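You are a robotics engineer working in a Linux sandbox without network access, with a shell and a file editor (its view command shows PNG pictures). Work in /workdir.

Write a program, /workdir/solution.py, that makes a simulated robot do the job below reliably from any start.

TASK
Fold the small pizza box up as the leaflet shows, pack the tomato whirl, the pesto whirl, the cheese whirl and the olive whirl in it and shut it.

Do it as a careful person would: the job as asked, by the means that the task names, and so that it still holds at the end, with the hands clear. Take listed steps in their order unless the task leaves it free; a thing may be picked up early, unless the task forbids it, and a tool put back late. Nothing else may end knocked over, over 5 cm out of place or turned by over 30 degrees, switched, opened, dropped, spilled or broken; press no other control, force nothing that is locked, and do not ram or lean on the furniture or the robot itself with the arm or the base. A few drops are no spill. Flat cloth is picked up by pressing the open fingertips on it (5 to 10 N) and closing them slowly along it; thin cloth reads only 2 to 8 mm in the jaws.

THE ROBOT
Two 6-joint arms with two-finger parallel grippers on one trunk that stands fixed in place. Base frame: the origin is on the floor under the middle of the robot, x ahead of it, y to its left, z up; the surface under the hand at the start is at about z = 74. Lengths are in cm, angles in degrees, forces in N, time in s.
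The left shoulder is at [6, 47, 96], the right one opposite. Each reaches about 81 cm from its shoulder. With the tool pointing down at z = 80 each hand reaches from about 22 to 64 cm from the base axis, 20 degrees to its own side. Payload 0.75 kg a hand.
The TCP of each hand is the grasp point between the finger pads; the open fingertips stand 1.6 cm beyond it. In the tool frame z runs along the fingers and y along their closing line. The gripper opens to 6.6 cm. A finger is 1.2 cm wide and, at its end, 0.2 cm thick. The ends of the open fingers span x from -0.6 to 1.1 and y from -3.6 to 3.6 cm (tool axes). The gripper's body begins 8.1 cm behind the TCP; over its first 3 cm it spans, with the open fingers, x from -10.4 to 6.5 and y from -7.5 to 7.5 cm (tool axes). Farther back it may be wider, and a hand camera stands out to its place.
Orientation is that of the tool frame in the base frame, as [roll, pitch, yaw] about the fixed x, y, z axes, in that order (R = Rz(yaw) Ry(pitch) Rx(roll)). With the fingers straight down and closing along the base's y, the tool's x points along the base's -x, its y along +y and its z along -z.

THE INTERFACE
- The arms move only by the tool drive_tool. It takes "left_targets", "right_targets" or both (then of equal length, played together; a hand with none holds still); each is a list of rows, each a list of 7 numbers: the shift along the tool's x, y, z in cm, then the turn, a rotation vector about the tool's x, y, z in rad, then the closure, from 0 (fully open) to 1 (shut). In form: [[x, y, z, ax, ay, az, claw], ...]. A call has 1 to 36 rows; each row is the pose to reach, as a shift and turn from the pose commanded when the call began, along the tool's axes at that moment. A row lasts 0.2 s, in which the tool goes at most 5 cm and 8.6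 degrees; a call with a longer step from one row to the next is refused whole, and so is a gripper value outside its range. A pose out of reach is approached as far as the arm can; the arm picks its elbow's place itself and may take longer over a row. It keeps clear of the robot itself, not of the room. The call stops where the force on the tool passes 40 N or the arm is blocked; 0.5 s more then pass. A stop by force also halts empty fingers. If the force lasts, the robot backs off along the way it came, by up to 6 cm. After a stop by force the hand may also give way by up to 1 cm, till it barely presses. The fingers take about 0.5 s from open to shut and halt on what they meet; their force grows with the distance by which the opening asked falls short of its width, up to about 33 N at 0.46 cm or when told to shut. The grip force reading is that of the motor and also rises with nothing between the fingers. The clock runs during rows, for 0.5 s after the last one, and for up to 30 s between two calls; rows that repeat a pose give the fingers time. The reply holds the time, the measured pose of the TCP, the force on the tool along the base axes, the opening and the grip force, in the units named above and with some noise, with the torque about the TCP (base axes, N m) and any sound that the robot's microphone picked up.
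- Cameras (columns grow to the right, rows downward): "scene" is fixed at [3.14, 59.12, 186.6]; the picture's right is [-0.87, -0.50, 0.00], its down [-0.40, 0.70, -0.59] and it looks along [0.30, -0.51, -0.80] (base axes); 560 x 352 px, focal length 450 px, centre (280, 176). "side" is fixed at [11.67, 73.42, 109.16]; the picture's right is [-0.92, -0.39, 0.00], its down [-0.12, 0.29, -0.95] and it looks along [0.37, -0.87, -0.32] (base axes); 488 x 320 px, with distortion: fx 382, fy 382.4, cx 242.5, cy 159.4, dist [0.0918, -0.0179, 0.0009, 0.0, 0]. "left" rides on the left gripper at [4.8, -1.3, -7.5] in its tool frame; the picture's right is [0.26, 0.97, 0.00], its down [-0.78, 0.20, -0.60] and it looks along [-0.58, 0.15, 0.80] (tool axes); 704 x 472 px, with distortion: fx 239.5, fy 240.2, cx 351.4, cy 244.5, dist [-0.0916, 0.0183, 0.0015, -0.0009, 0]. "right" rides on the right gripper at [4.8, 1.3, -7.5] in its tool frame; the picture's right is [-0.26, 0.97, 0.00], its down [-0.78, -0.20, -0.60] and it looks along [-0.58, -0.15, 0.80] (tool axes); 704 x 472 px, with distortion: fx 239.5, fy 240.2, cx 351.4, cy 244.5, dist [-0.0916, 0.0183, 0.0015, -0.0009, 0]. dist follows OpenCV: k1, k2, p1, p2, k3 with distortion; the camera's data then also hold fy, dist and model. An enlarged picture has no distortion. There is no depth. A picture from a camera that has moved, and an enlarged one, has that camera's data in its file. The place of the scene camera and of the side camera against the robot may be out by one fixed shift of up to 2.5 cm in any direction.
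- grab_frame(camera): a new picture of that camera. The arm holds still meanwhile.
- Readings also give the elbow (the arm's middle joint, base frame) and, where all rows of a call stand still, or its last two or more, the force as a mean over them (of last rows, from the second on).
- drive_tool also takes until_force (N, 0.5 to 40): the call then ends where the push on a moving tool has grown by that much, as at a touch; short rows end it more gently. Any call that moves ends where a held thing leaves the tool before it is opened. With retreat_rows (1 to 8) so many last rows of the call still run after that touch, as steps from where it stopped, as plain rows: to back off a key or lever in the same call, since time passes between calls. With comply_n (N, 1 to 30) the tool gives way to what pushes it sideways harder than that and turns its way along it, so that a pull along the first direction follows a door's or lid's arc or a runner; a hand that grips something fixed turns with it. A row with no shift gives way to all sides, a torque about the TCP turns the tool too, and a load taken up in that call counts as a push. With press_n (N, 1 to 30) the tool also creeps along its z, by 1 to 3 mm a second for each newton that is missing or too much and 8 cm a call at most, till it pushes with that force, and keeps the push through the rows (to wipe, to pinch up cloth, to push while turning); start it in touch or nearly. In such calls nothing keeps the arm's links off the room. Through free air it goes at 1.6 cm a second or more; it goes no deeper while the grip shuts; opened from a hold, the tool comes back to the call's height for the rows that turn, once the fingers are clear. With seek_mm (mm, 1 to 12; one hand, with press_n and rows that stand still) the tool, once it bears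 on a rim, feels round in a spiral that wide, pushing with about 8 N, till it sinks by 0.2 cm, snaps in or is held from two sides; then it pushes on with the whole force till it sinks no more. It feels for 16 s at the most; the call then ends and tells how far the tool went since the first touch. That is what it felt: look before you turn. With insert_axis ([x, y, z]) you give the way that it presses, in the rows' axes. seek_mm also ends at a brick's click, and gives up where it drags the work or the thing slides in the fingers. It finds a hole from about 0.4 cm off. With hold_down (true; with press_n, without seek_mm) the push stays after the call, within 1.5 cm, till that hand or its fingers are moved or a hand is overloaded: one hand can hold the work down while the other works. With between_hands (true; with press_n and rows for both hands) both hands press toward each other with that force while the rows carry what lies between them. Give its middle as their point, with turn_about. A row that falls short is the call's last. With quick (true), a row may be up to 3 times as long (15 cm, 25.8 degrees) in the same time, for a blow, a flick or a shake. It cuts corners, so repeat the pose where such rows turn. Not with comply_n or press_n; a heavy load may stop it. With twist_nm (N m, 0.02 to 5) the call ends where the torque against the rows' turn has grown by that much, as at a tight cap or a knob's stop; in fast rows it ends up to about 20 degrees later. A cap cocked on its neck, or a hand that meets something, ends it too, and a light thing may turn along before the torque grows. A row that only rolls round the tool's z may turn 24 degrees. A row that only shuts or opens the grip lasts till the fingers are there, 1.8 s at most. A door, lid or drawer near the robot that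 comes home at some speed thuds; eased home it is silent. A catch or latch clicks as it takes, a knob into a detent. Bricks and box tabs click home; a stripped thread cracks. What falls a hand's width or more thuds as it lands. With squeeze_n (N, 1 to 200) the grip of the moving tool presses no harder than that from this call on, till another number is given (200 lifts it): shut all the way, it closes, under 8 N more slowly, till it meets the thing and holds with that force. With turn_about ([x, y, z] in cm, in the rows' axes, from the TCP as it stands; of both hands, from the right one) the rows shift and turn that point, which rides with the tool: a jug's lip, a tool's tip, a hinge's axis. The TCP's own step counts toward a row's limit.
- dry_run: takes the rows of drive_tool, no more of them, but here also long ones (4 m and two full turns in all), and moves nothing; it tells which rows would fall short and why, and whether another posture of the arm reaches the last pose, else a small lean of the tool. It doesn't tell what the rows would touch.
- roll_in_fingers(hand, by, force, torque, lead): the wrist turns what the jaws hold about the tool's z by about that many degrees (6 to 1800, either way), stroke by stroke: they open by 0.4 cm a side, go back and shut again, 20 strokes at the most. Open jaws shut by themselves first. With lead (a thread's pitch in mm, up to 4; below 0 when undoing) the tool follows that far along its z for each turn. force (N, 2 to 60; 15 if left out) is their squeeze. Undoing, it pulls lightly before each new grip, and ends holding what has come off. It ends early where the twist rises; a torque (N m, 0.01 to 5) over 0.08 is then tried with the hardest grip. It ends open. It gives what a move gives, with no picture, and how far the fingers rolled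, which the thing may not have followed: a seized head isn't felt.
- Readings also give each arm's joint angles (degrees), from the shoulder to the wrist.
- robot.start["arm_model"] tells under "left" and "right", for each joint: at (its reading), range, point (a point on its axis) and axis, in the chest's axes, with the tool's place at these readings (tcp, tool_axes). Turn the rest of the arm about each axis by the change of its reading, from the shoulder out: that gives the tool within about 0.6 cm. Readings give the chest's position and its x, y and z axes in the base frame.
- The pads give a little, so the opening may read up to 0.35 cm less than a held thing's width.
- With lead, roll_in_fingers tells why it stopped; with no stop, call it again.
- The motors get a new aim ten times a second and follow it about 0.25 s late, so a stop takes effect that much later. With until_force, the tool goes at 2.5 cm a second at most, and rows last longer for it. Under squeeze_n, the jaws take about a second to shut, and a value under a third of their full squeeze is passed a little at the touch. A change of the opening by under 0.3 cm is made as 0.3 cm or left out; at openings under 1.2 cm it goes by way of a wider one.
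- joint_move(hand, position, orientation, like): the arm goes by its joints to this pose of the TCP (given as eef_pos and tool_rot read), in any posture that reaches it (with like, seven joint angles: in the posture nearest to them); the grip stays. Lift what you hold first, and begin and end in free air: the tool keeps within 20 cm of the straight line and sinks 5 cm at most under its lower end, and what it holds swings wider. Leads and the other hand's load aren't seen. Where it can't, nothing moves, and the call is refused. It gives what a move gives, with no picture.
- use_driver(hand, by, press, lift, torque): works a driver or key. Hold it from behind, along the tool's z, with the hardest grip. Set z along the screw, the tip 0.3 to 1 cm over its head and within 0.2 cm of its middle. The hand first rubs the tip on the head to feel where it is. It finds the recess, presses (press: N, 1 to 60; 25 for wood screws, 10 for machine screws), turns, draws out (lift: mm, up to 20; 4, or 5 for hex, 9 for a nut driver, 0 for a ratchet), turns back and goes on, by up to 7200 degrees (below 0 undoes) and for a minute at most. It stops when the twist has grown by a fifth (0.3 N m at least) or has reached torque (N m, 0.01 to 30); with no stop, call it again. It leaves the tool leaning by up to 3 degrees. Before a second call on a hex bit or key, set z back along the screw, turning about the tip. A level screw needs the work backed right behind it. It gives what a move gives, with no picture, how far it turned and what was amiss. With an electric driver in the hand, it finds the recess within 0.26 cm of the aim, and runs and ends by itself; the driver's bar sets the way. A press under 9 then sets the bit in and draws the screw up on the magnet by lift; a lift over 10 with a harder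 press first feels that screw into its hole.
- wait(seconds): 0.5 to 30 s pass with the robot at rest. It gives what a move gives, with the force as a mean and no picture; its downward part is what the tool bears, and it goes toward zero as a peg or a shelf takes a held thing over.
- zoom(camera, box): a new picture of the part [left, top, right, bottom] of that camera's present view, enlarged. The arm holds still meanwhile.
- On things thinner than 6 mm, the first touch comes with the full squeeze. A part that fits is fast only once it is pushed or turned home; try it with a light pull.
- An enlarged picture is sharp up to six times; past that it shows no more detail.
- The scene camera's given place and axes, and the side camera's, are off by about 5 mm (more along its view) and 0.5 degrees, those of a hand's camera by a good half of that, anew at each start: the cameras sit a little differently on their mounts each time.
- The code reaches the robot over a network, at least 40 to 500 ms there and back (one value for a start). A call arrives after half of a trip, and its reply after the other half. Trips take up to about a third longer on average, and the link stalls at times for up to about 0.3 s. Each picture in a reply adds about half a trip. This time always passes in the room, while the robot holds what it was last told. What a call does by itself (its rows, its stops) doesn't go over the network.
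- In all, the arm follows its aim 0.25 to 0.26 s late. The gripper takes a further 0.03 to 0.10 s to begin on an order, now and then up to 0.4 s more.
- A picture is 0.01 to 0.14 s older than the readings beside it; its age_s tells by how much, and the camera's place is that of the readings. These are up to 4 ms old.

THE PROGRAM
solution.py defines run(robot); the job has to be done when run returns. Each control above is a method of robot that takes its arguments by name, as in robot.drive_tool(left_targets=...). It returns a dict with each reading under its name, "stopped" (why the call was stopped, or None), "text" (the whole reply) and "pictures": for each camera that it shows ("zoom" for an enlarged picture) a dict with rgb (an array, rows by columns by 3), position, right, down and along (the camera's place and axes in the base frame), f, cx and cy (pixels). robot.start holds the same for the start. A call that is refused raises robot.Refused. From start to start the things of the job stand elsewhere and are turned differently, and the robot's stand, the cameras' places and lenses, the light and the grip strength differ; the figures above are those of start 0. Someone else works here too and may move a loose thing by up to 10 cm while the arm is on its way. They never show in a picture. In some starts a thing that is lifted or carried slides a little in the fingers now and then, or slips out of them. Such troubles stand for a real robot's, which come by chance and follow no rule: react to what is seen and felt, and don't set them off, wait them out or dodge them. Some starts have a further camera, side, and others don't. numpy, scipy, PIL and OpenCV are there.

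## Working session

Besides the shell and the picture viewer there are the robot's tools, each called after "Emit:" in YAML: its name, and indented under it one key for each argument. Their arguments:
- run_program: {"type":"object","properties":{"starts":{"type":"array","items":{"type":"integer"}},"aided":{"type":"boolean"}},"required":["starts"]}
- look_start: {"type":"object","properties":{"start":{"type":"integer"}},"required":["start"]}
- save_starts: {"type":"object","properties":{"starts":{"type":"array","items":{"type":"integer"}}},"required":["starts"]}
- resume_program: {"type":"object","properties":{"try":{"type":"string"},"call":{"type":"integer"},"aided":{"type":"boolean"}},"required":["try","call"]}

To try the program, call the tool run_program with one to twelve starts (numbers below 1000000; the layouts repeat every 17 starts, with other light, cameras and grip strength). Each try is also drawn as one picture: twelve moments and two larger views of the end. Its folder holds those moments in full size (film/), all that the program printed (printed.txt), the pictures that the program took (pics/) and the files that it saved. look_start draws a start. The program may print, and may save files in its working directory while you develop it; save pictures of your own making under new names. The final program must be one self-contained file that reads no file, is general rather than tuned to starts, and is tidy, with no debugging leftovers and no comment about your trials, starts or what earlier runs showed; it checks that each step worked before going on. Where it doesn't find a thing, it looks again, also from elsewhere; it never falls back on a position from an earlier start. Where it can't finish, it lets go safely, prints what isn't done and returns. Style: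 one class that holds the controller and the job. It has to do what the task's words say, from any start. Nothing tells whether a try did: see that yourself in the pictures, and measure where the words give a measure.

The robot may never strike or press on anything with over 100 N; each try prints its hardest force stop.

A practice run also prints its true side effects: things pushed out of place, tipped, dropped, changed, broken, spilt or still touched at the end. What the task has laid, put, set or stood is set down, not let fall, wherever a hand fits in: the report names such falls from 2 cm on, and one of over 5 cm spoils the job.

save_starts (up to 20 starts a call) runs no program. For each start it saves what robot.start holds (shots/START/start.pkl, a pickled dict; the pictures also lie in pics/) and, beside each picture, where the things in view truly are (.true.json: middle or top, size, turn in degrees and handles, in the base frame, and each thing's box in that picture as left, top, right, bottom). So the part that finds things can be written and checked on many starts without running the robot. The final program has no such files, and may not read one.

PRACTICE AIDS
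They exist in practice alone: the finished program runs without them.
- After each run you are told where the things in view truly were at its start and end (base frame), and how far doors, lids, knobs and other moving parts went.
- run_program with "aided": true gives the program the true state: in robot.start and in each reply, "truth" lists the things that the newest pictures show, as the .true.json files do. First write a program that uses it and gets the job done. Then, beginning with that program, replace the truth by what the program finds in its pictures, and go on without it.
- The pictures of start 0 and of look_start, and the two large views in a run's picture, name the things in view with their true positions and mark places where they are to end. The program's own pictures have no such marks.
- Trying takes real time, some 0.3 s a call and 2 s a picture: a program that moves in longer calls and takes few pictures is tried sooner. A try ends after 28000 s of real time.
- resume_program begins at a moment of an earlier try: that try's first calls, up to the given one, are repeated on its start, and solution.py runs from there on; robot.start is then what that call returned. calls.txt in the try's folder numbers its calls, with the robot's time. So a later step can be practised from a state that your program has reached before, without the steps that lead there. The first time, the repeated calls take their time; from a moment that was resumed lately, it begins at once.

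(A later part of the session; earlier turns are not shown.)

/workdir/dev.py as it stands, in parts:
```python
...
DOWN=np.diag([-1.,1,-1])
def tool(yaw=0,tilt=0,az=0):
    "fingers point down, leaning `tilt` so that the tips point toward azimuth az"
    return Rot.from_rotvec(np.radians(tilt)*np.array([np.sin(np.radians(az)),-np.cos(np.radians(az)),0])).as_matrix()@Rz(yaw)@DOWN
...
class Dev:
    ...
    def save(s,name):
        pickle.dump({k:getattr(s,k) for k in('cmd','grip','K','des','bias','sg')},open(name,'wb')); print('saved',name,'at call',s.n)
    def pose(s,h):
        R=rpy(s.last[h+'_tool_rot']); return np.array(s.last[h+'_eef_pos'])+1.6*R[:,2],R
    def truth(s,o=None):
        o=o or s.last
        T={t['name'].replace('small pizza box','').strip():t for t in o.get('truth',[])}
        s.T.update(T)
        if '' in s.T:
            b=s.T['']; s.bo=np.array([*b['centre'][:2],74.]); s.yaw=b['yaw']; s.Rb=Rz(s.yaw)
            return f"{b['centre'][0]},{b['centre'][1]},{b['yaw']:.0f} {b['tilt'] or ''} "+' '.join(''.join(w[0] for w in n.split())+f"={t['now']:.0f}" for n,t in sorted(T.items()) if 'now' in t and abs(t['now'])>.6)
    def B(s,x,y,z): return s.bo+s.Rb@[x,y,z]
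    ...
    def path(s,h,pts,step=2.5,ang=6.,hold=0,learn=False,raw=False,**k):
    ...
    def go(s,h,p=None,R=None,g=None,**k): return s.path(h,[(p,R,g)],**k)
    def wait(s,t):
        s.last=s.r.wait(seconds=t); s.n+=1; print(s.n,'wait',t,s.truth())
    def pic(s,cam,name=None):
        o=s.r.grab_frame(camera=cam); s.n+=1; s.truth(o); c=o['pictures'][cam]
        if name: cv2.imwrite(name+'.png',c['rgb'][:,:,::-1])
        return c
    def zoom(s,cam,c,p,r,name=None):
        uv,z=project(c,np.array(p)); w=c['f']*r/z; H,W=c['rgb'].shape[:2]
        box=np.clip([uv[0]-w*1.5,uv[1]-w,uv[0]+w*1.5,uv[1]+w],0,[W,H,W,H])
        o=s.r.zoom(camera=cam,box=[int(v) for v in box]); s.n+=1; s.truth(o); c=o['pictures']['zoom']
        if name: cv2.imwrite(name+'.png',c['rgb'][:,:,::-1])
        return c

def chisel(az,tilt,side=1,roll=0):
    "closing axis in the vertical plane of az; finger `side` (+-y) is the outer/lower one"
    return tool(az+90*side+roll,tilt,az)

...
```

```bash
cd /workdir; cat solution.py; cat topv.py; cat mont.py; ls runs; ls runs/017_start7 runs/017_start7/pics
```

```text
import sys
sys.path.insert(0,'/workdir')
from dev import *
@guard
def run(robot):
    d=Dev(robot); B=d.B
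    side=robot.start['pictures']['side']
    d.go('left',B(6,-10,18),tool(90))
    d.go('right',B(0,10,8),tool(-90,8,60),0,learn=True)
    d.go('right',B(0,10,2),learn=True)
    d.go('right',B(0,10,-.8),step=.5)
    d.save('s1.pkl'); d.quiet=True
    def lift(name,e,n,L,tilt,sd,push,part):
        e=np.array([*e,0.]);n=np.array([*n,0.]);up=np.array([0,0,1.])
        az=d.yaw+np.degrees(np.arctan2(n[1],n[0]))
        R=chisel(az,tilt,sd); off=R@[0,3.3*sd,0]; print(name,tilt,push)
        bo,Rb=d.bo.copy(),d.Rb.copy()
        def G(p,g=None,**k):
            d.go('left',bo+Rb@p-off,R,g,**k); q=Rb.T@(d.pose('left')[0]+off-bo)-e
            print(f"  ({q@n:.2f},{q[2]:.2f}) box {(Rb.T@(d.bo-bo))@n:.1f} a={d.T[part]['now']:.0f}",end='')
            return q[2]
        G(e-n*.7+up*5,0); G(e-n*.7+up*1.2,learn=True); z=G(e-n*.7-up*.4,step=.5); print()
        G(e+n*push+up*(z-.15),step=.3)
        d.zoom('side',side,B(*e),3,name+'_0')
        for h in(.3,.6,1,1.5,2.2,3):
            G(e+n*(push+L-np.sqrt(L*L-h*h))+up*(z+h),step=.2)
            if h==1: d.zoom('side',side,B(*e),3,name+'_1')
        print()
        G(e-n*2+up*3); G(e-n*2+up*6); print()
        return d.T[part]['now']>10
    for i,(tilt,push) in enumerate(((6,1.2),(6,2.5),(15,2.5))):
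        if lift(f'a{i}',(13.25,-4),(-1,0),5.1,tilt,1,push,'right side'): break
    d.save('s2.pkl')
import pickle,numpy as np,cv2,json
def project(c,P):
    d=P-c['position']; z=d@c['along']; x=d@c['right']/z; y=d@c['down']/z
    if c.get('dist') is not None:
        k1,k2,p1,p2,k3=c['dist']; r=x*x+y*y; k=1+r*(k1+r*(k2+r*k3))
        x,y=x*k+2*p1*x*y+p2*(r+2*x*x),y*k+p1*(r+2*y*y)+2*p2*x*y
    return np.stack([c['cx']+c['f']*x,c['cy']+c.get('fy',c['f'])*y],-1),z
if __name__=='__main__':
    ims=[]
    k=2.6
    for s in range(17):
        d=pickle.load(open(f'shots/{s}/start.pkl','rb'));c=d['pictures']['scene']
        X,Y=np.meshgrid(95-np.arange(int(95*k))/k,60-np.arange(int(128*k))/k,indexing='ij')
        uv,z=project(c,np.stack([X,Y,X*0+74.2],-1))
        im=cv2.remap(c['rgb'],uv[...,0].astype('f4'),uv[...,1].astype('f4'),cv2.INTER_LINEAR)
        for sy in(47,-47): cv2.circle(im,(int((60-sy)*k),int((95-6)*k)),int(60*k),(255,0,0),1);cv2.circle(im,(int((60-sy)*k),int((95-6)*k)),int(74*k),(255,255,0),1)
        cv2.putText(im,str(s),(5,20),0,.7,(255,255,255),2)
        ims.append(im)
    ims+= [ims[0]*0]*3
    cv2.imwrite('pics/top.png',np.vstack([np.hstack(ims[i:i+5]) for i in range(0,20,5)])[:,:,::-1])
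import sys,cv2,glob,numpy as np
d=sorted(glob.glob('/workdir/runs/*'))[-1] if sys.argv[1]=='-' else glob.glob('/workdir/runs/'+sys.argv[1]+'*')[0]
fs=[f for p in sys.argv[4:] for f in sorted(glob.glob(d+'/'+p))]
n=int(sys.argv[2]);w=int(sys.argv[3]);h=int(w*.65);ims=[]
for f in fs:
    im=cv2.resize(cv2.imread(f),(w,h),interpolation=cv2.INTER_AREA); cv2.putText(im,f.split('/')[-1][:-4],(4,14),0,.5,(0,255,255),1); ims.append(im)
ims+=[ims[0]*0]*(-len(ims)%n)
cv2.imwrite('/workdir/pics/m.png',np.vstack([np.hstack(ims[i:i+n]) for i in range(0,len(ims),n)])); print(d,len(fs))
002_start0
003_start1
004_start1
005_start1
006_start4
007_start4
008_start7
009_start7
010_start1
011_start7
012_start7
013_start7
014_start7
015_start7
016_start7
017_start7
runs/017_start7:
a0_0.png
a0_1.png
a1_0.png
a1_1.png
a2_0.png
a2_1.png
calls.txt
film
film.png
log.txt
pics
printed.txt
s1.pkl
s2.pkl
solution.py

runs/017_start7/pics:
000_left.json
000_left.png
000_right.json
000_right.png
000_scene.json
000_scene.png
000_side.json
000_side.png
011_zoom.json
011_zoom.png
016_zoom.json
016_zoom.png
029_zoom.json
029_zoom.png
033_zoom.json
033_zoom.png
046_zoom.json
046_zoom.png
050_zoom.json
050_zoom.png
```

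View /workdir/runs/003_start1/leaflet.png

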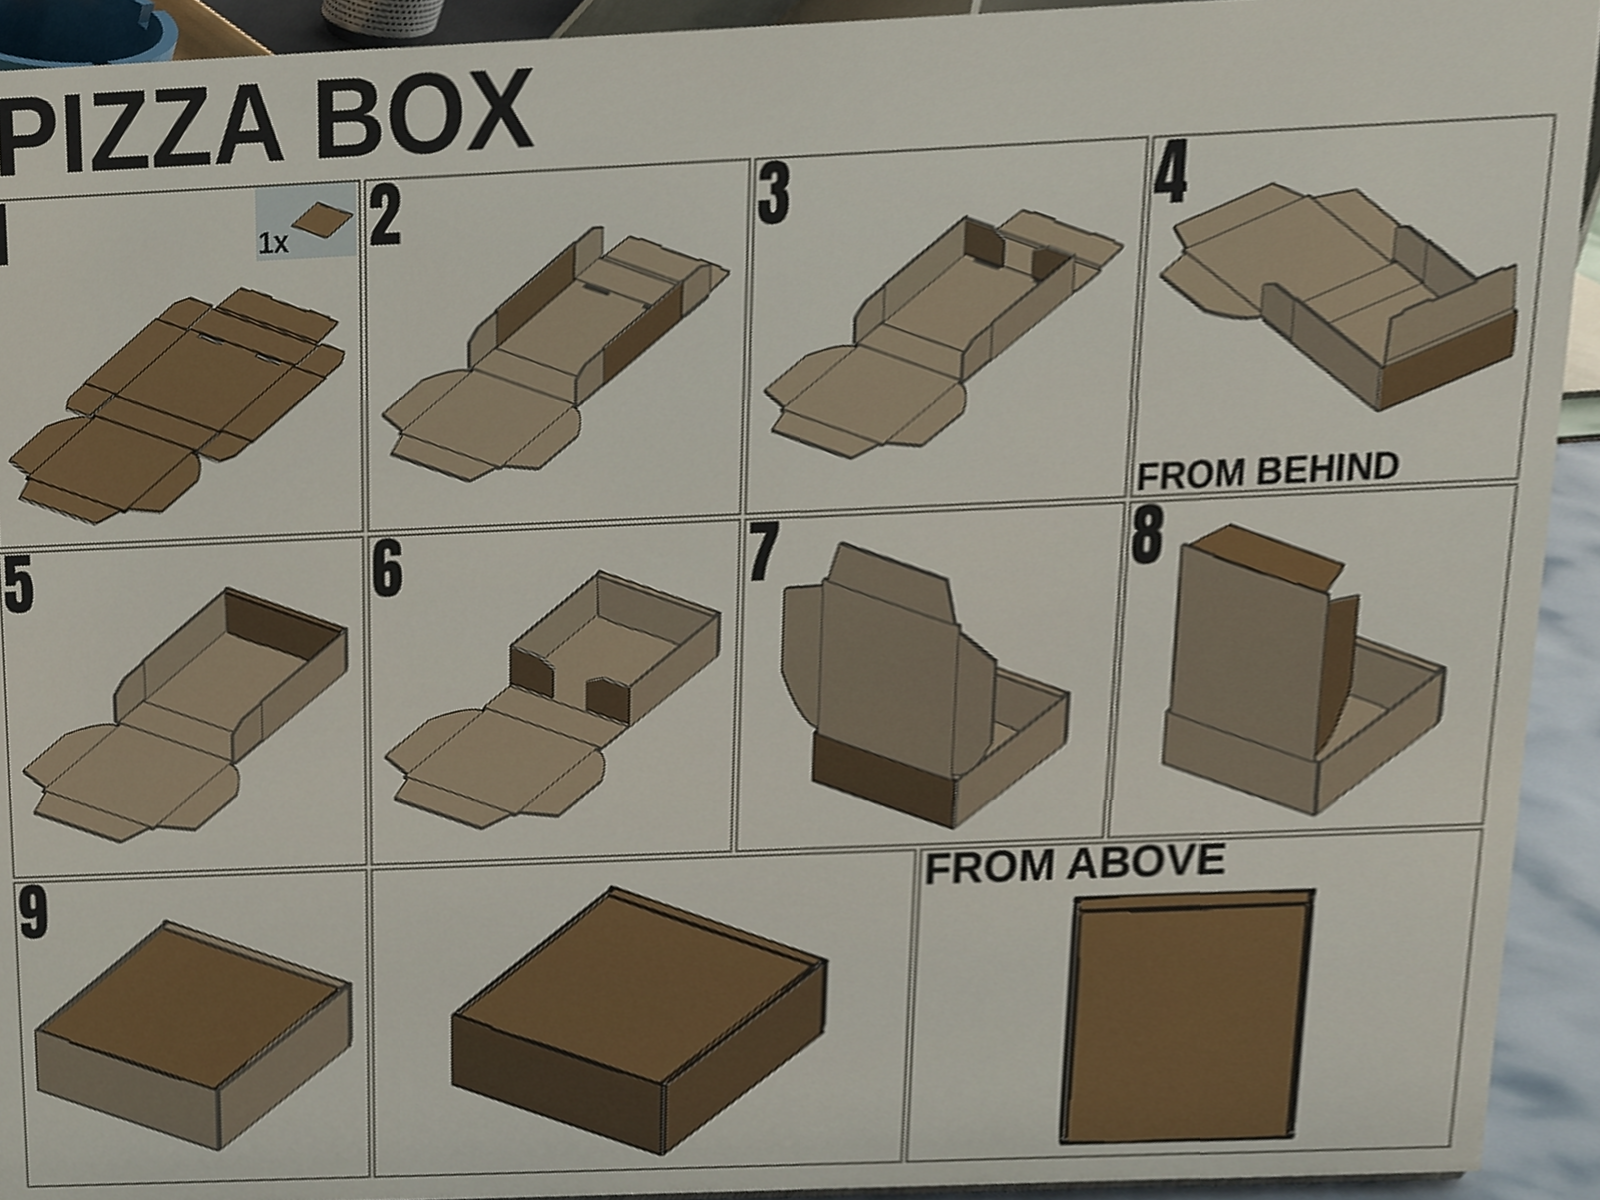

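View /workdir/runs/017_start7/film.png

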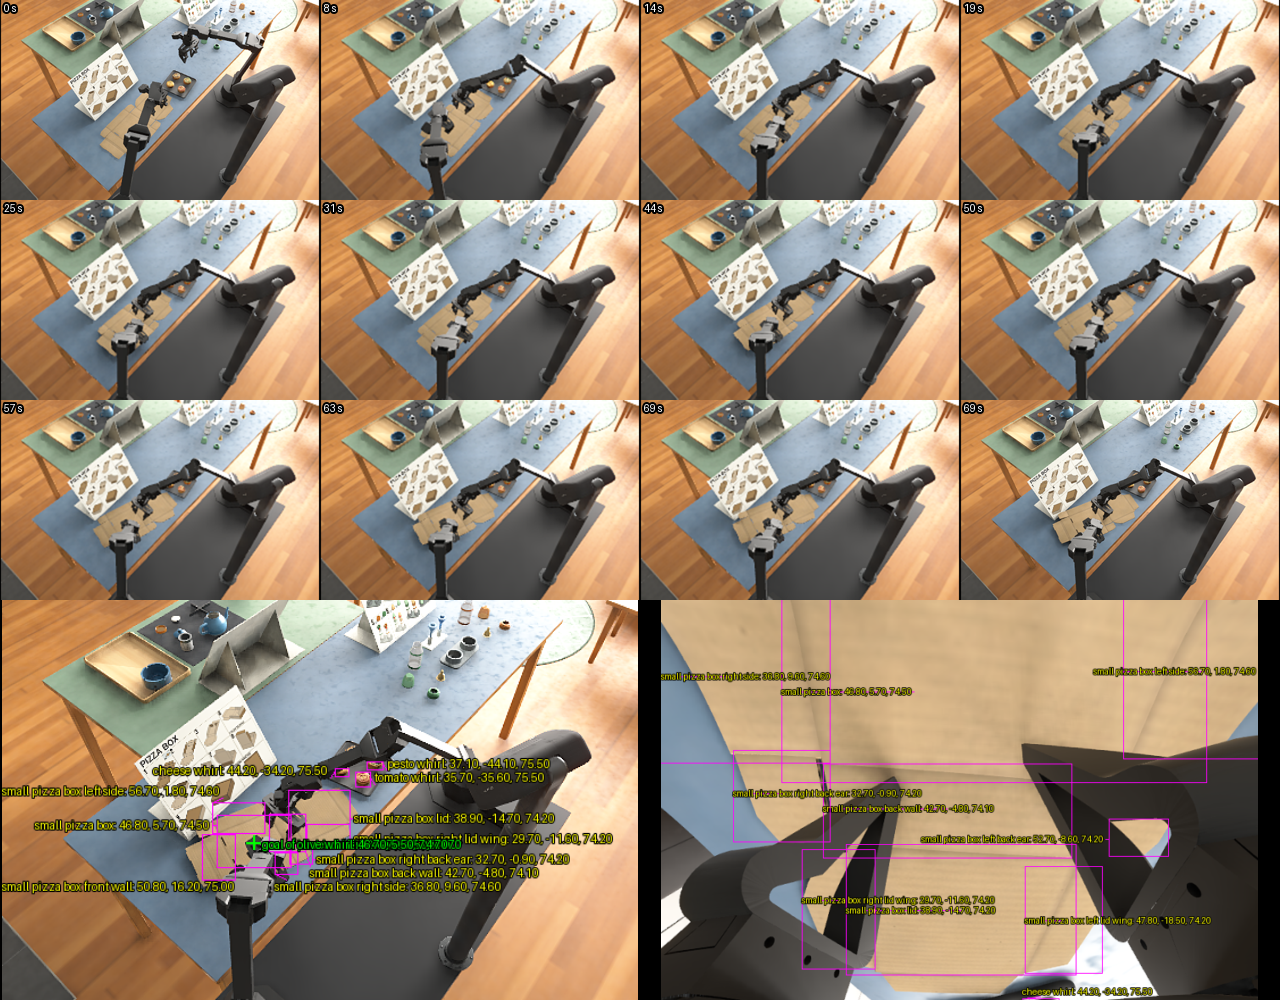

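```bash
cd /workdir; cat runs/017_start7/log.txt; python3 -c "
import json;d=json.load(open('shots/7/pics/000_side.true.json'))
print(json.dumps(d)[:3000])"; ls shots/7/pics
```

```text
1 l tip [  5.97 -10.02  18.26] err [-0.03 -0.02  0.26] F [ 12 -11   1] 6.6  | 41.1,7.8,-177  
2 r tip [ 0.28 10.39  7.04] err [ 0.28  0.39 -0.96] F [-12 -16   0] 6.6  | 41.1,7.8,-177  
3 r tip [ 0.16 10.11  1.94] err [ 0.16  0.11 -0.06] F [2 3 5] 6.6  | 41.1,7.8,-177  
4 r tip [ 0.38 10.19  0.15] err [-0.04 -0.29  0.95] F [-11 -14  16] 6.6  | 41.5,8.3,-177  
saved s1.pkl at call 4
a0 6 1.2
  (-0.77,5.24) box 0.0 a=0  (-0.89,1.39) box 0.0 a=0  (-0.73,0.02) box 0.0 a=0
  (0.24,-0.01) box 0.2 a=0  (0.71,0.02) box 0.6 a=0  (0.79,0.22) box 0.7 a=1  (0.92,0.63) box 0.8 a=2  (0.96,1.15) box 0.8 a=3  (1.08,1.71) box 0.9 a=4  (1.60,2.57) box 1.3 a=6
  (-1.98,3.17) box 1.4 a=0  (-2.06,6.18) box 1.4 a=0
a1 6 2.5
  (-0.65,5.04) box 0.0 a=0  (-0.66,1.35) box 0.0 a=0  (-0.53,0.04) box 0.0 a=0
  (1.12,-0.05) box 0.9 a=0  (1.87,0.02) box 1.4 a=1  (1.94,0.16) box 1.5 a=1  (2.03,0.34) box 1.6 a=1  (2.14,0.94) box 1.6 a=2  (2.34,1.46) box 1.8 a=4  (2.75,2.01) box 2.1 a=5
  (-1.84,2.83) box 2.1 a=0  (-1.94,5.84) box 2.1 a=0
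a2 15 2.5
  (-0.80,4.90) box 0.0 a=0  (-0.80,1.16) box 0.0 a=0  (-0.84,0.10) box 0.0 a=0
  (1.35,0.00) box 0.9 a=1  (1.94,0.17) box 1.4 a=1  (1.98,0.21) box 1.4 a=2  (1.99,0.31) box 1.4 a=3  (2.12,0.78) box 1.6 a=4  (2.29,1.38) box 1.7 a=4  (2.73,2.08) box 1.9 a=6
  (-2.08,2.95) box 2.0 a=0  (-2.01,5.91) box 2.0 a=0
saved s2.pkl at call 46
{"time_s": 0.0, "things": [{"name": "small pizza box", "centre": [41.1, 7.8, 74.1], "size": [16.3, 17.3, 0.3], "yaw": -177.0, "tilt": 0, "foot_top_z": [74.0, 74.3], "box": [175, 198, 257, 227]}, {"name": "tomato whirl", "centre": [35.7, -35.6, 75.5], "size": [5.2, 5.1, 2.2], "yaw": -81.0, "tilt": 0, "foot_top_z": [74.4, 76.6], "box": [270, 165, 285, 175]}, {"name": "small pizza box inside", "top": [41.1, 7.7, 74.3], "size": [13.6, 13.6], "yaw": -177.0}, {"name": "pesto whirl", "centre": [37.1, -44.1, 75.5], "size": [5.2, 5.1, 2.2], "yaw": -11.0, "tilt": 0, "foot_top_z": [74.4, 76.6], "box": [271, 160, 286, 167]}, {"name": "cheese whirl", "centre": [44.2, -34.2, 75.5], "size": [5.2, 5.1, 2.2], "yaw": 59.0, "tilt": 0, "foot_top_z": [74.4, 76.6], "box": [246, 164, 260, 174]}, {"name": "olive whirl", "centre": [45.6, -42.7, 75.5], "size": [5.2, 5.1, 2.2], "yaw": 129.0, "tilt": 0, "foot_top_z": [74.4, 76.6], "box": [249, 159, 262, 167]}, {"name": "small pizza box right back ear", "centre": [31.0, -3.9, 74.1], "handles": [[31.5, -6.1, 74.1]], "moves": "turns", "axis": [-1.0, -0.05, 0.0], "pivot": [30.8, -1.0, 74.1], "now": 0.0, "shut_open": [90.0, 0.0], "box": [257, 198, 276, 205]}, {"name": "small pizza box right side", "centre": [30.4, 7.3, 74.1], "moves": "turns", "axis": [-0.05, 1.0, 0.0], "pivot": [33.0, 7.4, 74.1], "now": -0.0, "shut_open": [90.0, 0.0], "box": [240, 204, 274, 228]}, {"name": "small pizza box back wall", "centre": [41.7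, -3.4, 74.1], "moves": "turns", "axis": [-1.0, -0.05, 0.0], "pivot": [41.5, -0.8, 74.1], "now": -0.0, "shut_open": [90.0, 0.0], "box": [201, 194, 260, 203]}, {"name": "small pizza box right lid wing", "centre": [32.6, -14.9, 74.1], "handles": [[31.1, -16.2, 74.1]], "moves": "turns", "axis": [-0.05, 1.0, 0.0], "pivot": [34.5, -14.5, 74.1], "now": 0.0, "shut_open": [90.0, 0.0], "box": [259, 183, 282, 198]}, {"name": "small pizza box lid", "centre": [42.2, -14.1, 74.1], "moves": "turns", "axis": [-1.0, -0.05, 0.0], "pivot": [41.8, -5.9, 74.1], "now": 0.0, "shut_open": [90.0, 0.0], "box": [208, 179, 270, 198]}, {"name": "small pizza box right front ear", "centre": [29.8, 18.5, 74.1], "handles": [[30.1, 20.8, 74.1]], "moves": "turns", "axis": [1.0, 0.05, 0.0], "pivot": [29.9, 15.6, 74.1], "now": -0.0, "shut_open": [90.0, 0.0], "box": [234, 226, 260, 238]}, {"name": "small pizza box left back ear", "centre": [52.4, -2.8, 74.1], "handles": [[51.5, -5.0, 74.1]], "moves": "turns", "axis": [-1.0, -0.05, 0.0], "pivot": [52.3, 0.1, 74.1], "now": 0.0, "shut_open": [90.0, 0.0], "box": [184, 192, 206, 199]}, {"name": "small pizza box front wall", "centre": [40.5, 19.0, 74.1], "moves": "turns", "axis": [1.0, 0.05, 0.0], "pivot": [40.7, 16.5, 74.1], "now": -0.0, "shut_open": [90.0, 0.0], "box": [165, 220, 239, 236]}, {"name": "small pizza box left side", "centre": [51.8, 8.4, 74.1], "moves": "turns", "axis": [0.05, -1.0, 0.0], "pivot": [49.2, 8.2, 74.1], "now": -0.0, "shut_open": [90.0, 0.0], "box": [157, 198, 199, 220]}, {"name": 
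000_left.json
000_left.png
000_left.true.json
000_right.json
000_right.png
000_right.true.json
000_scene.json
000_scene.png
000_scene.true.json
000_side.json
000_side.png
000_side.true.json
```

```bash
cd /workdir; cat > solution.py <<'E'
import sys
sys.path.insert(0,'/workdir')
from dev import *
@guard
def run(robot):
    d=Dev(robot); B=d.B
    side=robot.start['pictures']['side']
    d.go('left',B(6,-4,14),tool(90))
    up=np.array([0,0,1.])
    def lift(name,e,n,sd,part,sq):
        e=np.array([*e,0.]);n=np.array([*n,0.])
        az=d.yaw+np.degrees(np.arctan2(n[1],n[0])); print(name)
        bo,Rb=d.bo.copy(),d.Rb.copy()
        def G(p,tilt,f,g=None,w=3.3,**k):
            R=chisel(az,tilt,sd); d.quiet=True
            o=d.go('left',bo+Rb@p-R@[0,w*sd*f,0],R,g,**k); t,Rm=d.pose('left'); hw=o['left_opening']/2
            a=Rb.T@(t+Rm@[0,hw*sd,0]-bo)-e; b=Rb.T@(t-Rm@[0,hw*sd,0]-bo)-e
            print(f"  tilt {tilt} out({a@n:.2f},{a[2]:.2f}) in({b@n:.2f},{b[2]:.2f}) open {o['left_opening']} gf {o['left_grip_force']} Fz {o['left_force'][2]:.0f} box {(Rb.T@(d.bo-bo))@n:.1f} a={d.T[part]['now']:.0f}")
            return a[2]
        G(e-n*.7+up*5,8,1,0); G(e-n*.7+up*1.2,8,1,learn=True); z=G(e-n*.7-up*.4,8,1,step=.5)
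        G(e+n*.5+up*(z-.15),8,1,step=.3)
        d.zoom('side',side,B(*(e+3*n)),4,name+'_0')
        c=e+n*(.5+6.6)
        G(c+up*(z+.3-.6),2,-1,ang=2)
        d.zoom('side',side,B(*(e+3*n)),4,name+'_1')
        G(c+up*(z+.3-.6),2,-1,1,squeeze_n=sq,hold=4)
        d.zoom('side',side,B(*(e+3*n)),4,name+'_2')
        for t in(-3,-8,-15,-25,-35):
            G(c+up*(z+.3-.6),t,-1,ang=2)
            if t in(-8,-25): d.zoom('side',side,B(*(e+3*n)),4,name+'_3%02d'%-t)
        G(c+up*(z+.3-.6),t,-1,0,hold=3)
        G(c+up*6,t,-1,0)
        d.zoom('side',side,B(*(e+3*n)),4,name+'_4')
        G(c+up*8,0,-1,0)
    lift('a',(13.25,0),(-1,0),1,'right side',5)
    lift('b',(-13.25,0),(1,0),-1,'left side',5)
    d.save('s2.pkl')
E
```

```text
(no output)
```

Emit:
run_program:
  starts: [7]
  aided: true

```text
start 7: the program ran to its end; ended at 36 s after 21 calls; force stops 0; side effects: none; picture: runs/018_start7/film.png
truly, at the start (base frame, cm): small pizza box middle [41.1, 7.8, 74.1], turned -177.0 degrees; tomato whirl middle [35.7, -35.6, 75.5], turned -81.0 degrees; small pizza box inside top [41.1, 7.7, 74.3], turned -177.0 degrees; pesto whirl middle [37.1, -44.1, 75.5], turned -11.0 degrees; cheese whirl middle [44.2, -34.2, 75.5], turned 59.0 degrees; olive whirl middle [45.6, -42.7, 75.5], turned 129.0 degrees; small pizza box right back ear middle [31.0, -3.9, 74.1], turned to 0.0 degrees (shut 90.0, open 0.0); small pizza box right side middle [30.4, 7.3, 74.1], turned to -0.0 degrees (shut 90.0, open 0.0); small pizza box back wall middle [41.7, -3.4, 74.1], turned to -0.0 degrees (shut 90.0, open 0.0); small pizza box right lid wing middle [32.6, -14.9, 74.1], turned to 0.0 degrees (shut 90.0, open 0.0); small pizza box lid middle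 [42.2, -14.1, 74.1], turned to 0.0 degrees (shut 90.0, open 0.0); small pizza box right front ear middle [29.8, 18.5, 74.1], turned to -0.0 degrees (shut 90.0, open 0.0); small pizza box left back ear middle [52.4, -2.8, 74.1], turned to 0.0 degrees (shut 90.0, open 0.0); small pizza box front wall middle [40.5, 19.0, 74.1], turned to -0.0 degrees (shut 90.0, open 0.0); small pizza box left side middle [51.8, 8.4, 74.1], turned to -0.0 degrees (shut 90.0, open 0.0); small baking tray middle [40.7, -39.2, 74.5], turned -81.0 degrees
truly, at the end (base frame, cm): small pizza box middle [41.1, 7.7, 74.2], turned -176.0 degrees; tomato whirl middle [35.7, -35.6, 75.5], turned -81.0 degrees; small pizza box inside top [41.2, 7.6, 74.3], turned -176.0 degrees; pesto whirl middle [37.1, -44.1, 75.5], turned -11.0 degrees; cheese whirl middle [44.2, -34.2, 75.5], turned 59.0 degrees; olive whirl middle [45.6, -42.7, 75.5], turned 129.0 degrees; small pizza box right side middle [30.5, 7.0, 74.2], turned to 0.3 degrees (shut 90.0, open 0.0); small pizza box right front ear middle [29.7, 18.2, 74.2], turned to 0.3 degrees (shut 90.0, open 0.0); small pizza box right back ear middle [31.3, -4.2, 74.2], turned to 0.5 degrees (shut 90.0, open 0.0); small pizza box front wall middle [40.3, 18.9, 74.2], turned to 0.2 degrees (shut 90.0, open 0.0); small pizza box back wall middle [41.9, -3.5, 74.2], turned to -0.0 degrees (shut 90.0, open 0.0); small pizza box wall top middle [40.1, 21.8, 74.2], turned to -0.0 degrees (shut 90.0, open 0.0); small pizza box inner wall middle [39.9, 24.7, 74.2], turned to -0.0 degrees (shut 90.0, open 0.0); small pizza box left side middle [51.8, 8.5, 74.2], turned to 0.1 degrees (shut 90.0, open 0.0); small pizza box right lid wing middle [33.1,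 -15.1, 74.2], turned to 0.1 degrees (shut 90.0, open 0.0); small pizza box left front ear middle [51.0, 19.7, 74.2], turned to 0.1 degrees (shut 90.0, open 0.0)
truly, parts that move: small pizza box right back ear turns from 90 (shut) to 0 (open) degrees: 0 at the start, 0 to 0.5 on the way, 0.5 at the end; small pizza box right side turns from 90 (shut) to 0 (open) degrees: -0 at the start, -0 to 6.7 on the way, 0.3 at the end; small pizza box back wall turns from 90 (shut) to 0 (open) degrees: -0 at the start, -0 to 0.1 on the way, -0 at the end; small pizza box right lid wing turns from 90 (shut) to 0 (open) degrees: 0 at the start, 0 to 0.1 on the way, 0.1 at the end; small pizza box lid turns from 90 (shut) to 0 (open) degrees: 0 at the start, 0 to 0 on the way, 0 at the end; small pizza box right front ear turns from 90 (shut) to 0 (open) degrees: -0 at the start, -0 to 0.3 on the way, 0.3 at the end; small pizza box left back ear turns from 90 (shut) to 0 (open) degrees: 0 at the start, 0 to 0.4 on the way, 0.4 at the end; small pizza box front wall turns from 90 (shut) to 0 (open) degrees: -0 at the start, -0 to 0.3 on the way, 0.2 at the end
```

```bash
cd /workdir; cat runs/018*/log.txt; python3 mont.py - 3 500 'a_*.png' 'b_*.png'
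```

```text
1 l tip [ 6.09 -4.09 13.97] err [ 0.09 -0.09 -0.03] F [ 12 -14  -1] 6.6  | 41.1,7.8,-177  
a
  tilt 8 out(-0.81,5.15) in(5.74,6.01) open 6.6 gf 0.1 Fz 5 box 0.0 a=-0
  tilt 8 out(-0.98,1.46) in(5.56,2.33) open 6.6 gf 0.1 Fz 5 box 0.0 a=-0
  tilt 8 out(-0.92,0.07) in(5.62,0.94) open 6.6 gf 0.1 Fz 17 box 0.0 a=-0
  tilt 8 out(-0.04,0.07) in(6.50,0.93) open 6.6 gf 0.0 Fz 12 box 0.1 a=-0
  tilt 2 out(0.49,0.15) in(7.07,0.37) open 6.59 gf 0.1 Fz 13 box 0.6 a=1
  tilt 2 out(0.65,0.13) in(7.19,0.36) open 6.54 gf 5.2 Fz 12 box 0.7 a=0
  tilt -3 out(0.66,0.64) in(7.18,0.33) open 6.52 gf 5.4 Fz 10 box 0.7 a=7
  tilt -8 out(1.61,1.07) in(6.94,0.34) open 5.38 gf 0.0 Fz 9 box 0.5 a=0
  tilt -15 out(3.18,0.95) in(5.42,0.36) open 2.32 gf 0.2 Fz 4 box -0.6 a=0
  tilt -25 out(4.17,0.80) in(4.17,0.80) open 0.0 gf 13.5 Fz 4 box -0.8 a=0
  tilt -35 out(4.44,1.31) in(4.44,1.31) open 0.0 gf 13.8 Fz 5 box -0.8 a=0
  tilt -35 out(1.51,3.98) in(6.67,0.28) open 6.35 gf 0.1 Fz 9 box -0.0 a=0
  tilt -35 out(1.98,9.17) in(7.31,5.35) open 6.56 gf 0.1 Fz -6 box -0.0 a=0
  tilt 0 out(0.63,7.82) in(7.19,7.78) open 6.56 gf 0.1 Fz -4 box -0.0 a=0
b
   UNREACHABLE [51.76  8.45 79.46] 8.38 [ 38.18  65.25  21.38   5.28  95.12 132.33]
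8,1,learn=True); z=G(e-n*.7-up*.4,8,1,step=.5)
    ~^^^^^^^^^^^^^^^^^^^
  File "solution.py", line 16, in G
    o=d.go('left',bo+Rb@p-R@[0,w*sd*f,0],R,g,**k); t,Rm=d.pose('left'); hw=o['left_opening']/2
  File "/workdir/dev.py", line 85, in go
    def go(s,h,p=None,R=None,g=None,**k): return s.path(h,[(p,R,g)],**k)
                                                 ~~~~~~^^^^^^^^^^^^^^^^^
  File "/workdir/dev.py", line 53, in path
    if e>.5: print('   UNREACHABLE',p,round(e,2),np.degrees(qn)); raise Stop()
                                                                  ^^^^^^^^^^^^
dev.Stop

/workdir/runs/018_start7 6
```

View /workdir/pics/m.png

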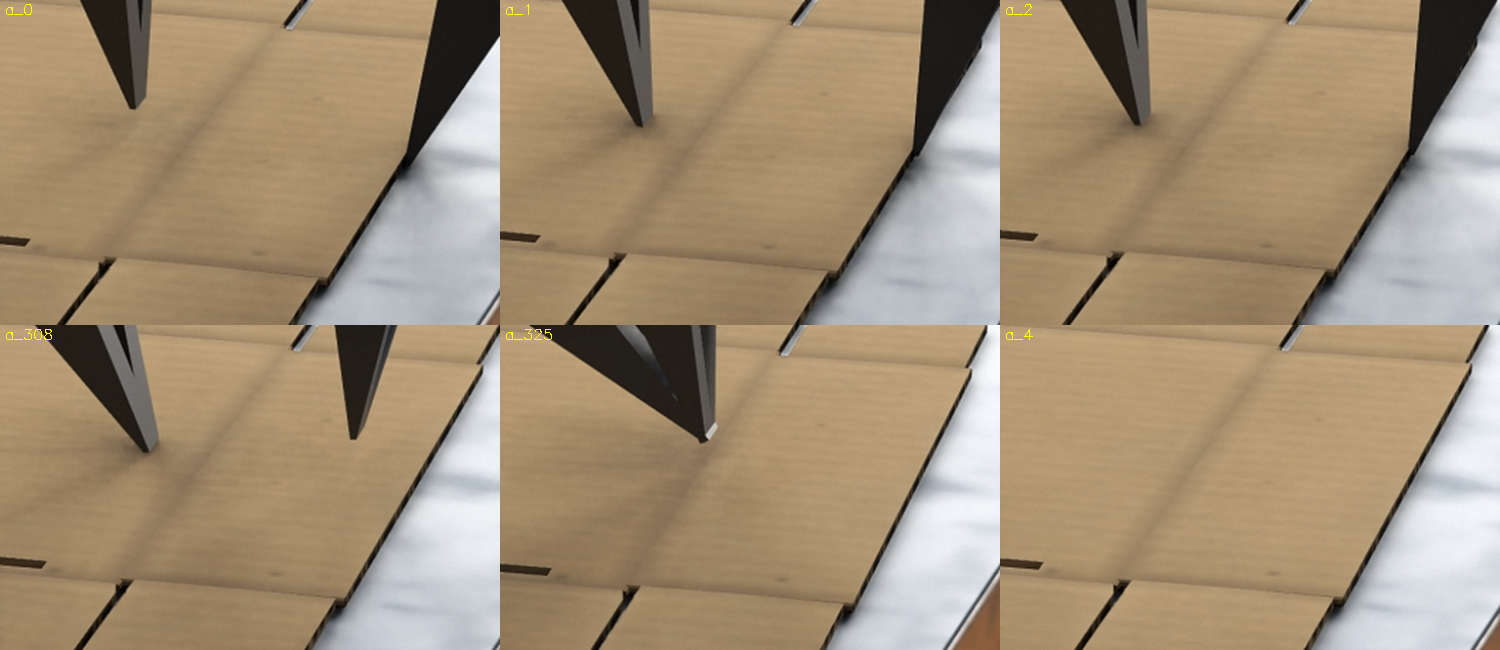

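```bash
cd /workdir; cat > solution.py <<'E'
import sys
sys.path.insert(0,'/workdir')
from dev import *
@guard
def run(robot):
    d=Dev(robot); B=d.B
    side=robot.start['pictures']['side']
    d.go('left',B(6,-4,14),tool(90))
    up=np.array([0,0,1.])
    def lift(name,e,n,sd,part,sq,t0,press):
        e=np.array([*e,0.]);n=np.array([*n,0.])
        az=d.yaw+np.degrees(np.arctan2(n[1],n[0])); print(name,sq,t0,press)
        bo,Rb=d.bo.copy(),d.Rb.copy()
        def G(p,tilt,f,g=None,w=3.3,pr=True,**k):
            R=chisel(az,tilt,sd); d.quiet=True
            o=d.go('left',bo+Rb@p-R@[0,w*sd*f,0],R,g,**k); t,Rm=d.pose('left'); hw=o['left_opening']/2
            a=Rb.T@(t+Rm@[0,hw*sd,0]-bo)-e; b=Rb.T@(t-Rm@[0,hw*sd,0]-bo)-e
            if pr: print(f"  tilt {tilt} out({a@n:.2f},{a[2]:.2f}) in({b@n:.2f},{b[2]:.2f}) open {o['left_opening']} gf {o['left_grip_force']} Fz {o['left_force'][2]:.0f} box {(Rb.T@(d.bo-bo))@n:.1f} a={d.T[part]['now']:.0f}")
            return o['left_opening'],a[2]
        G(e-n*.7+up*5,8,1,0,pr=0); G(e-n*.7+up*1.2,8,1,learn=True,pr=0); z=G(e-n*.7-up*.4,8,1,step=.5)[1]
        G(e+n*.5+up*(z-.15),8,1,step=.3,pr=0)
        c=e+n*(.5+6.6)
        G(c+up*(z+.3-press),t0,-1,ang=2)
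        G(c+up*(z+.3-press),t0,-1,1,squeeze_n=sq,hold=3)
        for t in(-4,-12,-20,-30):
            if G(c+up*(z+.3-press),t,-1,ang=3)[0]<5: break
        if d.T[part]['now']>10: d.zoom('side',side,B(*(e+3*n)),4,name+'_3')
        G(c+up*(z+.3-.6),t,-1,0,hold=3)
        G(c+up*6,t,-1,0,pr=0)
        G(c+up*8,0,-1,0)
        return d.T[part]['now']>5
    for i,a in enumerate(((8,3,1),(12,3,1.2),(3,3,.6),(8,4,1),(20,3,1.5),(12,4,1.2))):
        if lift(f'a{i}',(13.25,0),(-1,0),1,'right side',*a): break
    d.save('s2.pkl')
E
```

```text
(no output)
```

Emit:
run_program:
  starts: [7]
  aided: true

```text
start 7: the program ran to its end; ended at 30 s after 15 calls; force stops 0; side effects: none; picture: runs/019_start7/film.png
truly, at the start (base frame, cm): small pizza box middle [41.1, 7.8, 74.1], turned -177.0 degrees; tomato whirl middle [35.7, -35.6, 75.5], turned -81.0 degrees; small pizza box inside top [41.1, 7.7, 74.3], turned -177.0 degrees; pesto whirl middle [37.1, -44.1, 75.5], turned -11.0 degrees; cheese whirl middle [44.2, -34.2, 75.5], turned 59.0 degrees; olive whirl middle [45.6, -42.7, 75.5], turned 129.0 degrees; small pizza box right back ear middle [31.0, -3.9, 74.1], turned to 0.0 degrees (shut 90.0, open 0.0); small pizza box right side middle [30.4, 7.3, 74.1], turned to -0.0 degrees (shut 90.0, open 0.0); small pizza box back wall middle [41.7, -3.4, 74.1], turned to -0.0 degrees (shut 90.0, open 0.0); small pizza box right lid wing middle [32.6, -14.9, 74.1], turned to 0.0 degrees (shut 90.0, open 0.0); small pizza box lid middle [42.2, -14.1, 74.1], turned to 0.0 degrees (shut 90.0, open 0.0); small pizza box right front ear middle [29.8, 18.5, 74.1], turned to -0.0 degrees (shut 90.0, open 0.0); small pizza box left back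 ear middle [52.4, -2.8, 74.1], turned to 0.0 degrees (shut 90.0, open 0.0); small pizza box front wall middle [40.5, 19.0, 74.1], turned to -0.0 degrees (shut 90.0, open 0.0); small pizza box left side middle [51.8, 8.4, 74.1], turned to -0.0 degrees (shut 90.0, open 0.0); small baking tray middle [40.7, -39.2, 74.5], turned -81.0 degrees
truly, at the end (base frame, cm): small pizza box middle [42.1, 7.7, 74.1], turned -176.0 degrees; tomato whirl middle [35.7, -35.6, 75.5], turned -81.0 degrees; small pizza box inside top [42.1, 7.5, 74.3], turned -176.0 degrees; pesto whirl middle [37.1, -44.1, 75.5], turned -11.0 degrees; cheese whirl middle [44.2, -34.2, 75.5], turned 59.0 degrees; olive whirl middle [45.6, -42.7, 75.5], turned 129.0 degrees; small pizza box right side middle [31.5, 7.0, 74.9], turned to 16.0 degrees (shut 90.0, open 0.0); small pizza box right front ear middle [30.8, 18.2, 74.9], turned to 0.0 degrees (shut 90.0, open 0.0); small pizza box right back ear middle [32.2, -4.1, 74.9], turned to 0.1 degrees (shut 90.0, open 0.0); small pizza box front wall middle [41.4, 18.9, 74.2], turned to 0.1 degrees (shut 90.0, open 0.0); small pizza box back wall middle [42.8, -3.5, 74.1], turned to -0.0 degrees (shut 90.0, open 0.0); small pizza box wall top middle [41.3, 21.7, 74.2], turned to -0.0 degrees (shut 90.0, open 0.0); small pizza box inner wall middle [41.1, 24.6, 74.2], turned to -0.0 degrees (shut 90.0, open 0.0); small pizza box left side middle [52.8, 8.3, 74.2], turned to 0.0 degrees (shut 90.0, open 0.0); small pizza box right lid wing middle [33.8, -15.2, 74.2], turned to 0.0 degrees (shut 90.0, open 0.0); small pizza box left front ear middle [52.1, 19.5, 74.2], turned to 0.0 degrees (shut 90.0, open 0.0)
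truly, parts that move: small pizza box right back ear turns from 90 (shut) to 0 (open) degrees: 0 at the start, 0 to 0.1 on the way, 0.1 at the end; small pizza box right side turns from 90 (shut) to 0 (open) degrees: -0 at the start, -0 to 41.3 on the way, 16 at the end; small pizza box back wall turns from 90 (shut) to 0 (open) degrees: -0 at the start, -0 to 0.1 on the way, -0 at the end; small pizza box right lid wing turns from 90 (shut) to 0 (open) degrees: 0 at the start, 0 to 0 on the way, 0 at the end; small pizza box lid turns from 90 (shut) to 0 (open) degrees: 0 at the start, 0 to 0 on the way, 0 at the end; small pizza box right front ear turns from 90 (shut) to 0 (open) degrees: -0 at the start, -0 to -0 on the way, 0 at the end; small pizza box left back ear turns from 90 (shut) to 0 (open) degrees: 0 at the start, 0 to 0.1 on the way, 0.1 at the end; small pizza box front wall turns from 90 (shut) to 0 (open) degrees: -0 at the start, -0 to 0.1 on the way, 0.1 at the end
```

```bash
cd /workdir; cat runs/019*/log.txt
```

```text
1 l tip [ 6.09 -4.09 13.97] err [ 0.09 -0.09 -0.03] F [ 12 -14  -1] 6.6  | 41.1,7.8,-177  
a0 8 3 1
  tilt 8 out(-0.77,0.07) in(5.77,0.98) open 6.6 gf 0.1 Fz 19 box 0.0 a=-0
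  tilt 3 out(0.09,0.03) in(6.68,0.37) open 6.6 gf 0.2 Fz 25 box 0.2 a=0
  tilt 3 out(0.29,0.03) in(6.84,0.36) open 6.56 gf 6.2 Fz 19 box 0.3 a=0
  tilt -4 out(0.51,0.73) in(6.98,0.32) open 6.48 gf 6.8 Fz 17 box 0.5 a=9
  tilt -12 out(0.72,1.61) in(6.98,0.31) open 6.4 gf 6.5 Fz 16 box 0.5 a=19
  tilt -20 out(1.11,2.45) in(7.02,0.31) open 6.29 gf 5.8 Fz 16 box 0.5 a=30
  tilt -30 out(1.68,3.25) in(6.86,0.31) open 5.96 gf 4.3 Fz 15 box 0.5 a=41
  tilt -30 out(1.23,3.58) in(6.85,0.30) open 6.51 gf 0.1 Fz -0 box 0.9 a=16
  tilt 0 out(0.53,7.82) in(7.13,7.76) open 6.6 gf 0.1 Fz -3 box 1.0 a=16
saved s2.pkl at call 15
```

```bash
cd /workdir
cat > solution.py <<'E'
import sys
sys.path.insert(0,'/workdir')
from dev import *
@guard
def run(robot):
    d=Dev(robot,'/workdir/runs/019_start7/s2.pkl'); B=d.B
    d.pic('side'); side=d.pic('side')
    d.go('left',B(12,-8,12),tool(90))
    Rr=tool(-90,15,70)
    d.go('right',B(0,6,8),Rr,1,learn=True)
    d.go('right',B(0,6,2),learn=True)
    d.go('right',B(0,6,-.7),step=.5)
    az=d.yaw+180; R=tool(0,12,-80)@DOWN@chisel(az,12,1); off=R@[0,3.3,0]
    def P(a,r): a=np.radians(a); return B(8.15+r*np.cos(a)+.3*np.sin(a),-6,.15+r*np.sin(a)-.3*np.cos(a))-off
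    d.go('left',B(14.5,-6,6)-off,R,0); d.go('left',B(14.5,-6,1.5)-off,learn=True); d.go('left',B(14.2,-6,.3)-off)
    d.quiet=True
    a0=10
    for a in(45,70,90,110,130,150,170):
        d.path('left',[(P(t,4.2),None,None) for t in np.arange(a0,a+1,10)],step=1,hold=2)
        m=d.T['right side']['now']; F=d.last['left_force']
        d.zoom('side',side,B(6,-3,3),8,'a%03d'%a)
        a0=max(10,a*.5-15)
        d.path('left',[(P(t,4.2),None,None) for t in np.arange(a,a0-1,-10)],step=1.5,hold=2)
        print(a,'max',m,'rest',d.T['right side']['now'],d.truth())
    for t in(2,5,20,30): d.wait(t)
    d.save('s2.pkl')
E
```

```text
(no output)
```

Emit:
resume_program:
  try: "019_start7"
  call: 15
  aided: true

```text
start 7: the program ran to its end; ended at 148 s after 34 calls; force stops 0; side effects: wj box is still touched; picture: runs/020_start7/film.png
truly, at the start (base frame, cm): small pizza box middle [41.1, 7.8, 74.1], turned -177.0 degrees; tomato whirl middle [35.7, -35.6, 75.5], turned -81.0 degrees; small pizza box inside top [41.1, 7.7, 74.3], turned -177.0 degrees; pesto whirl middle [37.1, -44.1, 75.5], turned -11.0 degrees; cheese whirl middle [44.2, -34.2, 75.5], turned 59.0 degrees; olive whirl middle [45.6, -42.7, 75.5], turned 129.0 degrees; small pizza box right back ear middle [31.0, -3.9, 74.1], turned to 0.0 degrees (shut 90.0, open 0.0); small pizza box right side middle [30.4, 7.3, 74.1], turned to -0.0 degrees (shut 90.0, open 0.0); small pizza box back wall middle [41.7, -3.4, 74.1], turned to -0.0 degrees (shut 90.0, open 0.0); small pizza box right lid wing middle [32.6, -14.9, 74.1], turned to 0.0 degrees (shut 90.0, open 0.0); small pizza box lid middle [42.2, -14.1, 74.1], turned to 0.0 degrees (shut 90.0, open 0.0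); small pizza box right front ear middle [29.8, 18.5, 74.1], turned to -0.0 degrees (shut 90.0, open 0.0); small pizza box left back ear middle [52.4, -2.8, 74.1], turned to 0.0 degrees (shut 90.0, open 0.0); small pizza box front wall middle [40.5, 19.0, 74.1], turned to -0.0 degrees (shut 90.0, open 0.0); small pizza box left side middle [51.8, 8.4, 74.1], turned to -0.0 degrees (shut 90.0, open 0.0); small baking tray middle [40.7, -39.2, 74.5], turned -81.0 degrees
truly, at the end (base frame, cm): small pizza box middle [46.9, 6.2, 74.1], turned 153.0 degrees; tomato whirl middle [35.7, -35.6, 75.5], turned -81.0 degrees; small pizza box inside top [46.8, 6.1, 74.3], turned 153.0 degrees; pesto whirl middle [37.1, -44.1, 75.5], turned -11.0 degrees; cheese whirl middle [44.2, -34.2, 75.5], turned 59.0 degrees; olive whirl middle [45.6, -42.7, 75.5], turned 129.0 degrees; small pizza box right front ear middle [43.1, 20.3, 76.6], turned to -33.7 degrees (shut 90.0, open 0.0); small pizza box back wall middle [41.7, -3.7, 74.1], turned to 0.1 degrees (shut 90.0, open 0.0); small pizza box right side middle [39.5, 10.0, 76.7], turned to 87.5 degrees (shut 90.0, open 0.0); small pizza box right back ear middle [33.2, 1.3, 76.6], turned to -33.7 degrees (shut 90.0, open 0.0); small pizza box front wall middle [52.1, 16.2, 74.2], turned to 0.9 degrees (shut 90.0, open 0.0); small pizza box wall top middle [53.4, 18.8, 74.2], turned to -0.1 degrees (shut 90.0, open 0.0); small pizza box left back ear middle [51.2, -8.6, 74.2], turned to 1.0 degrees (shut 90.0, open 0.0); small pizza box left side middle [56.4, 1.3, 74.2], turned to 0.4 degrees (shut 90.0, open 0.0); small pizza box inner wall middle [54.7, 21.3, 74.3], turned to -0.0 degrees (shut 90.0, open 0.0); small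 pizza box lid middle [36.8, -13.2, 74.2], turned to -0.1 degrees (shut 90.0, open 0.0)
truly, parts that move: small pizza box right back ear turns from 90 (shut) to 0 (open) degrees: 0 at the start, -59.8 to 0.1 on the way, -33.7 at the end; small pizza box right side turns from 90 (shut) to 0 (open) degrees: -0 at the start, -0 to 156 on the way, 87.5 at the end; small pizza box back wall turns from 90 (shut) to 0 (open) degrees: -0 at the start, -0 to 1.4 on the way, 0.1 at the end; small pizza box right lid wing turns from 90 (shut) to 0 (open) degrees: 0 at the start, 0 to 0 on the way, 0 at the end; small pizza box lid turns from 90 (shut) to 0 (open) degrees: 0 at the start, -0.1 to 0 on the way, -0.1 at the end; small pizza box right front ear turns from 90 (shut) to 0 (open) degrees: -0 at the start, -59.9 to -0 on the way, -33.7 at the end; small pizza box left back ear turns from 90 (shut) to 0 (open) degrees: 0 at the start, 0 to 1.4 on the way, 1 at the end; small pizza box front wall turns from 90 (shut) to 0 (open) degrees: -0 at the start, -0 to 1 on the way, 0.9 at the end
```

```bash
cd /workdir; cat runs/020*/log.txt; python3 mont.py - 4 400 'a*.png'
```

```text
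3 l tip [11.71 -7.85 12.  ] err [-0.29  0.15  0.  ] F [  9 -12  -1] 6.6  | 42.1,7.7,-176  rs=16
4 r tip [0.28 6.34 6.89] err [ 0.28  0.34 -1.11] F [-14 -17   0] 0.0  | 42.1,7.7,-176  rs=16
5 r tip [0.02 6.06 1.91] err [ 0.02  0.06 -0.09] F [3 3 4] 0.0  | 42.1,7.7,-176  rs=16
6 r tip [ 0.12  5.8  -0.03] err [ 0.02 -0.19  0.67] F [-12 -15  10] 0.0  | 42.2,7.7,-176  rs=16
7 l tip [11.25 -6.18  6.82] err [-0.03 -0.03  0.08] F [ 2 -3  5] 6.6  | 42.2,7.7,-176  rs=16
8 l tip [11.52 -6.12  2.37] err [ 0.22 -0.07  0.12] F [ 3 -4  6] 6.6  | 42.2,7.8,-176  rs=16
9 l tip [11.21 -6.53  0.86] err [ 0.22 -0.38 -0.18] F [-7 10  9] 6.6  | 42.2,7.8,-176  rs=16
45 max 33.6 rest 19.6 43.1,7.7,180  lbe=1 rs=20
70 max 48.1 rest 23.7 44.5,7.4,171  lbe=1 rs=24
90 max 69.5 rest 35.9 45.8,7.0,162  lbe=1 rs=36
110 max 102.3 rest 53.7 46.2,6.8,159  lbe=1 rs=54
130 max 133.4 rest 70.7 46.2,6.9,159  lbe=1 rs=71
150 max 143.4 rest 79.2 46.5,6.6,157  lbe=1 rbe=-7 rfe=-7 rs=79
170 max 153.2 rest 87.5 47.1,6.0,153  fw=1 lbe=1 rbe=-34 rfe=-34 rs=88
31 wait 2 47.1,6.0,153  fw=1 lbe=1 rbe=-34 rfe=-34 rs=88
32 wait 5 47.1,6.1,153  fw=1 lbe=1 rbe=-34 rfe=-34 rs=88
33 wait 20 47.0,6.2,153  fw=1 lbe=1 rbe=-34 rfe=-34 rs=88
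34 wait 30 46.9,6.2,153  fw=1 lbe=1 rbe=-34 rfe=-34 rs=88
saved s2.pkl at call 34
/workdir/runs/020_start7 7
```

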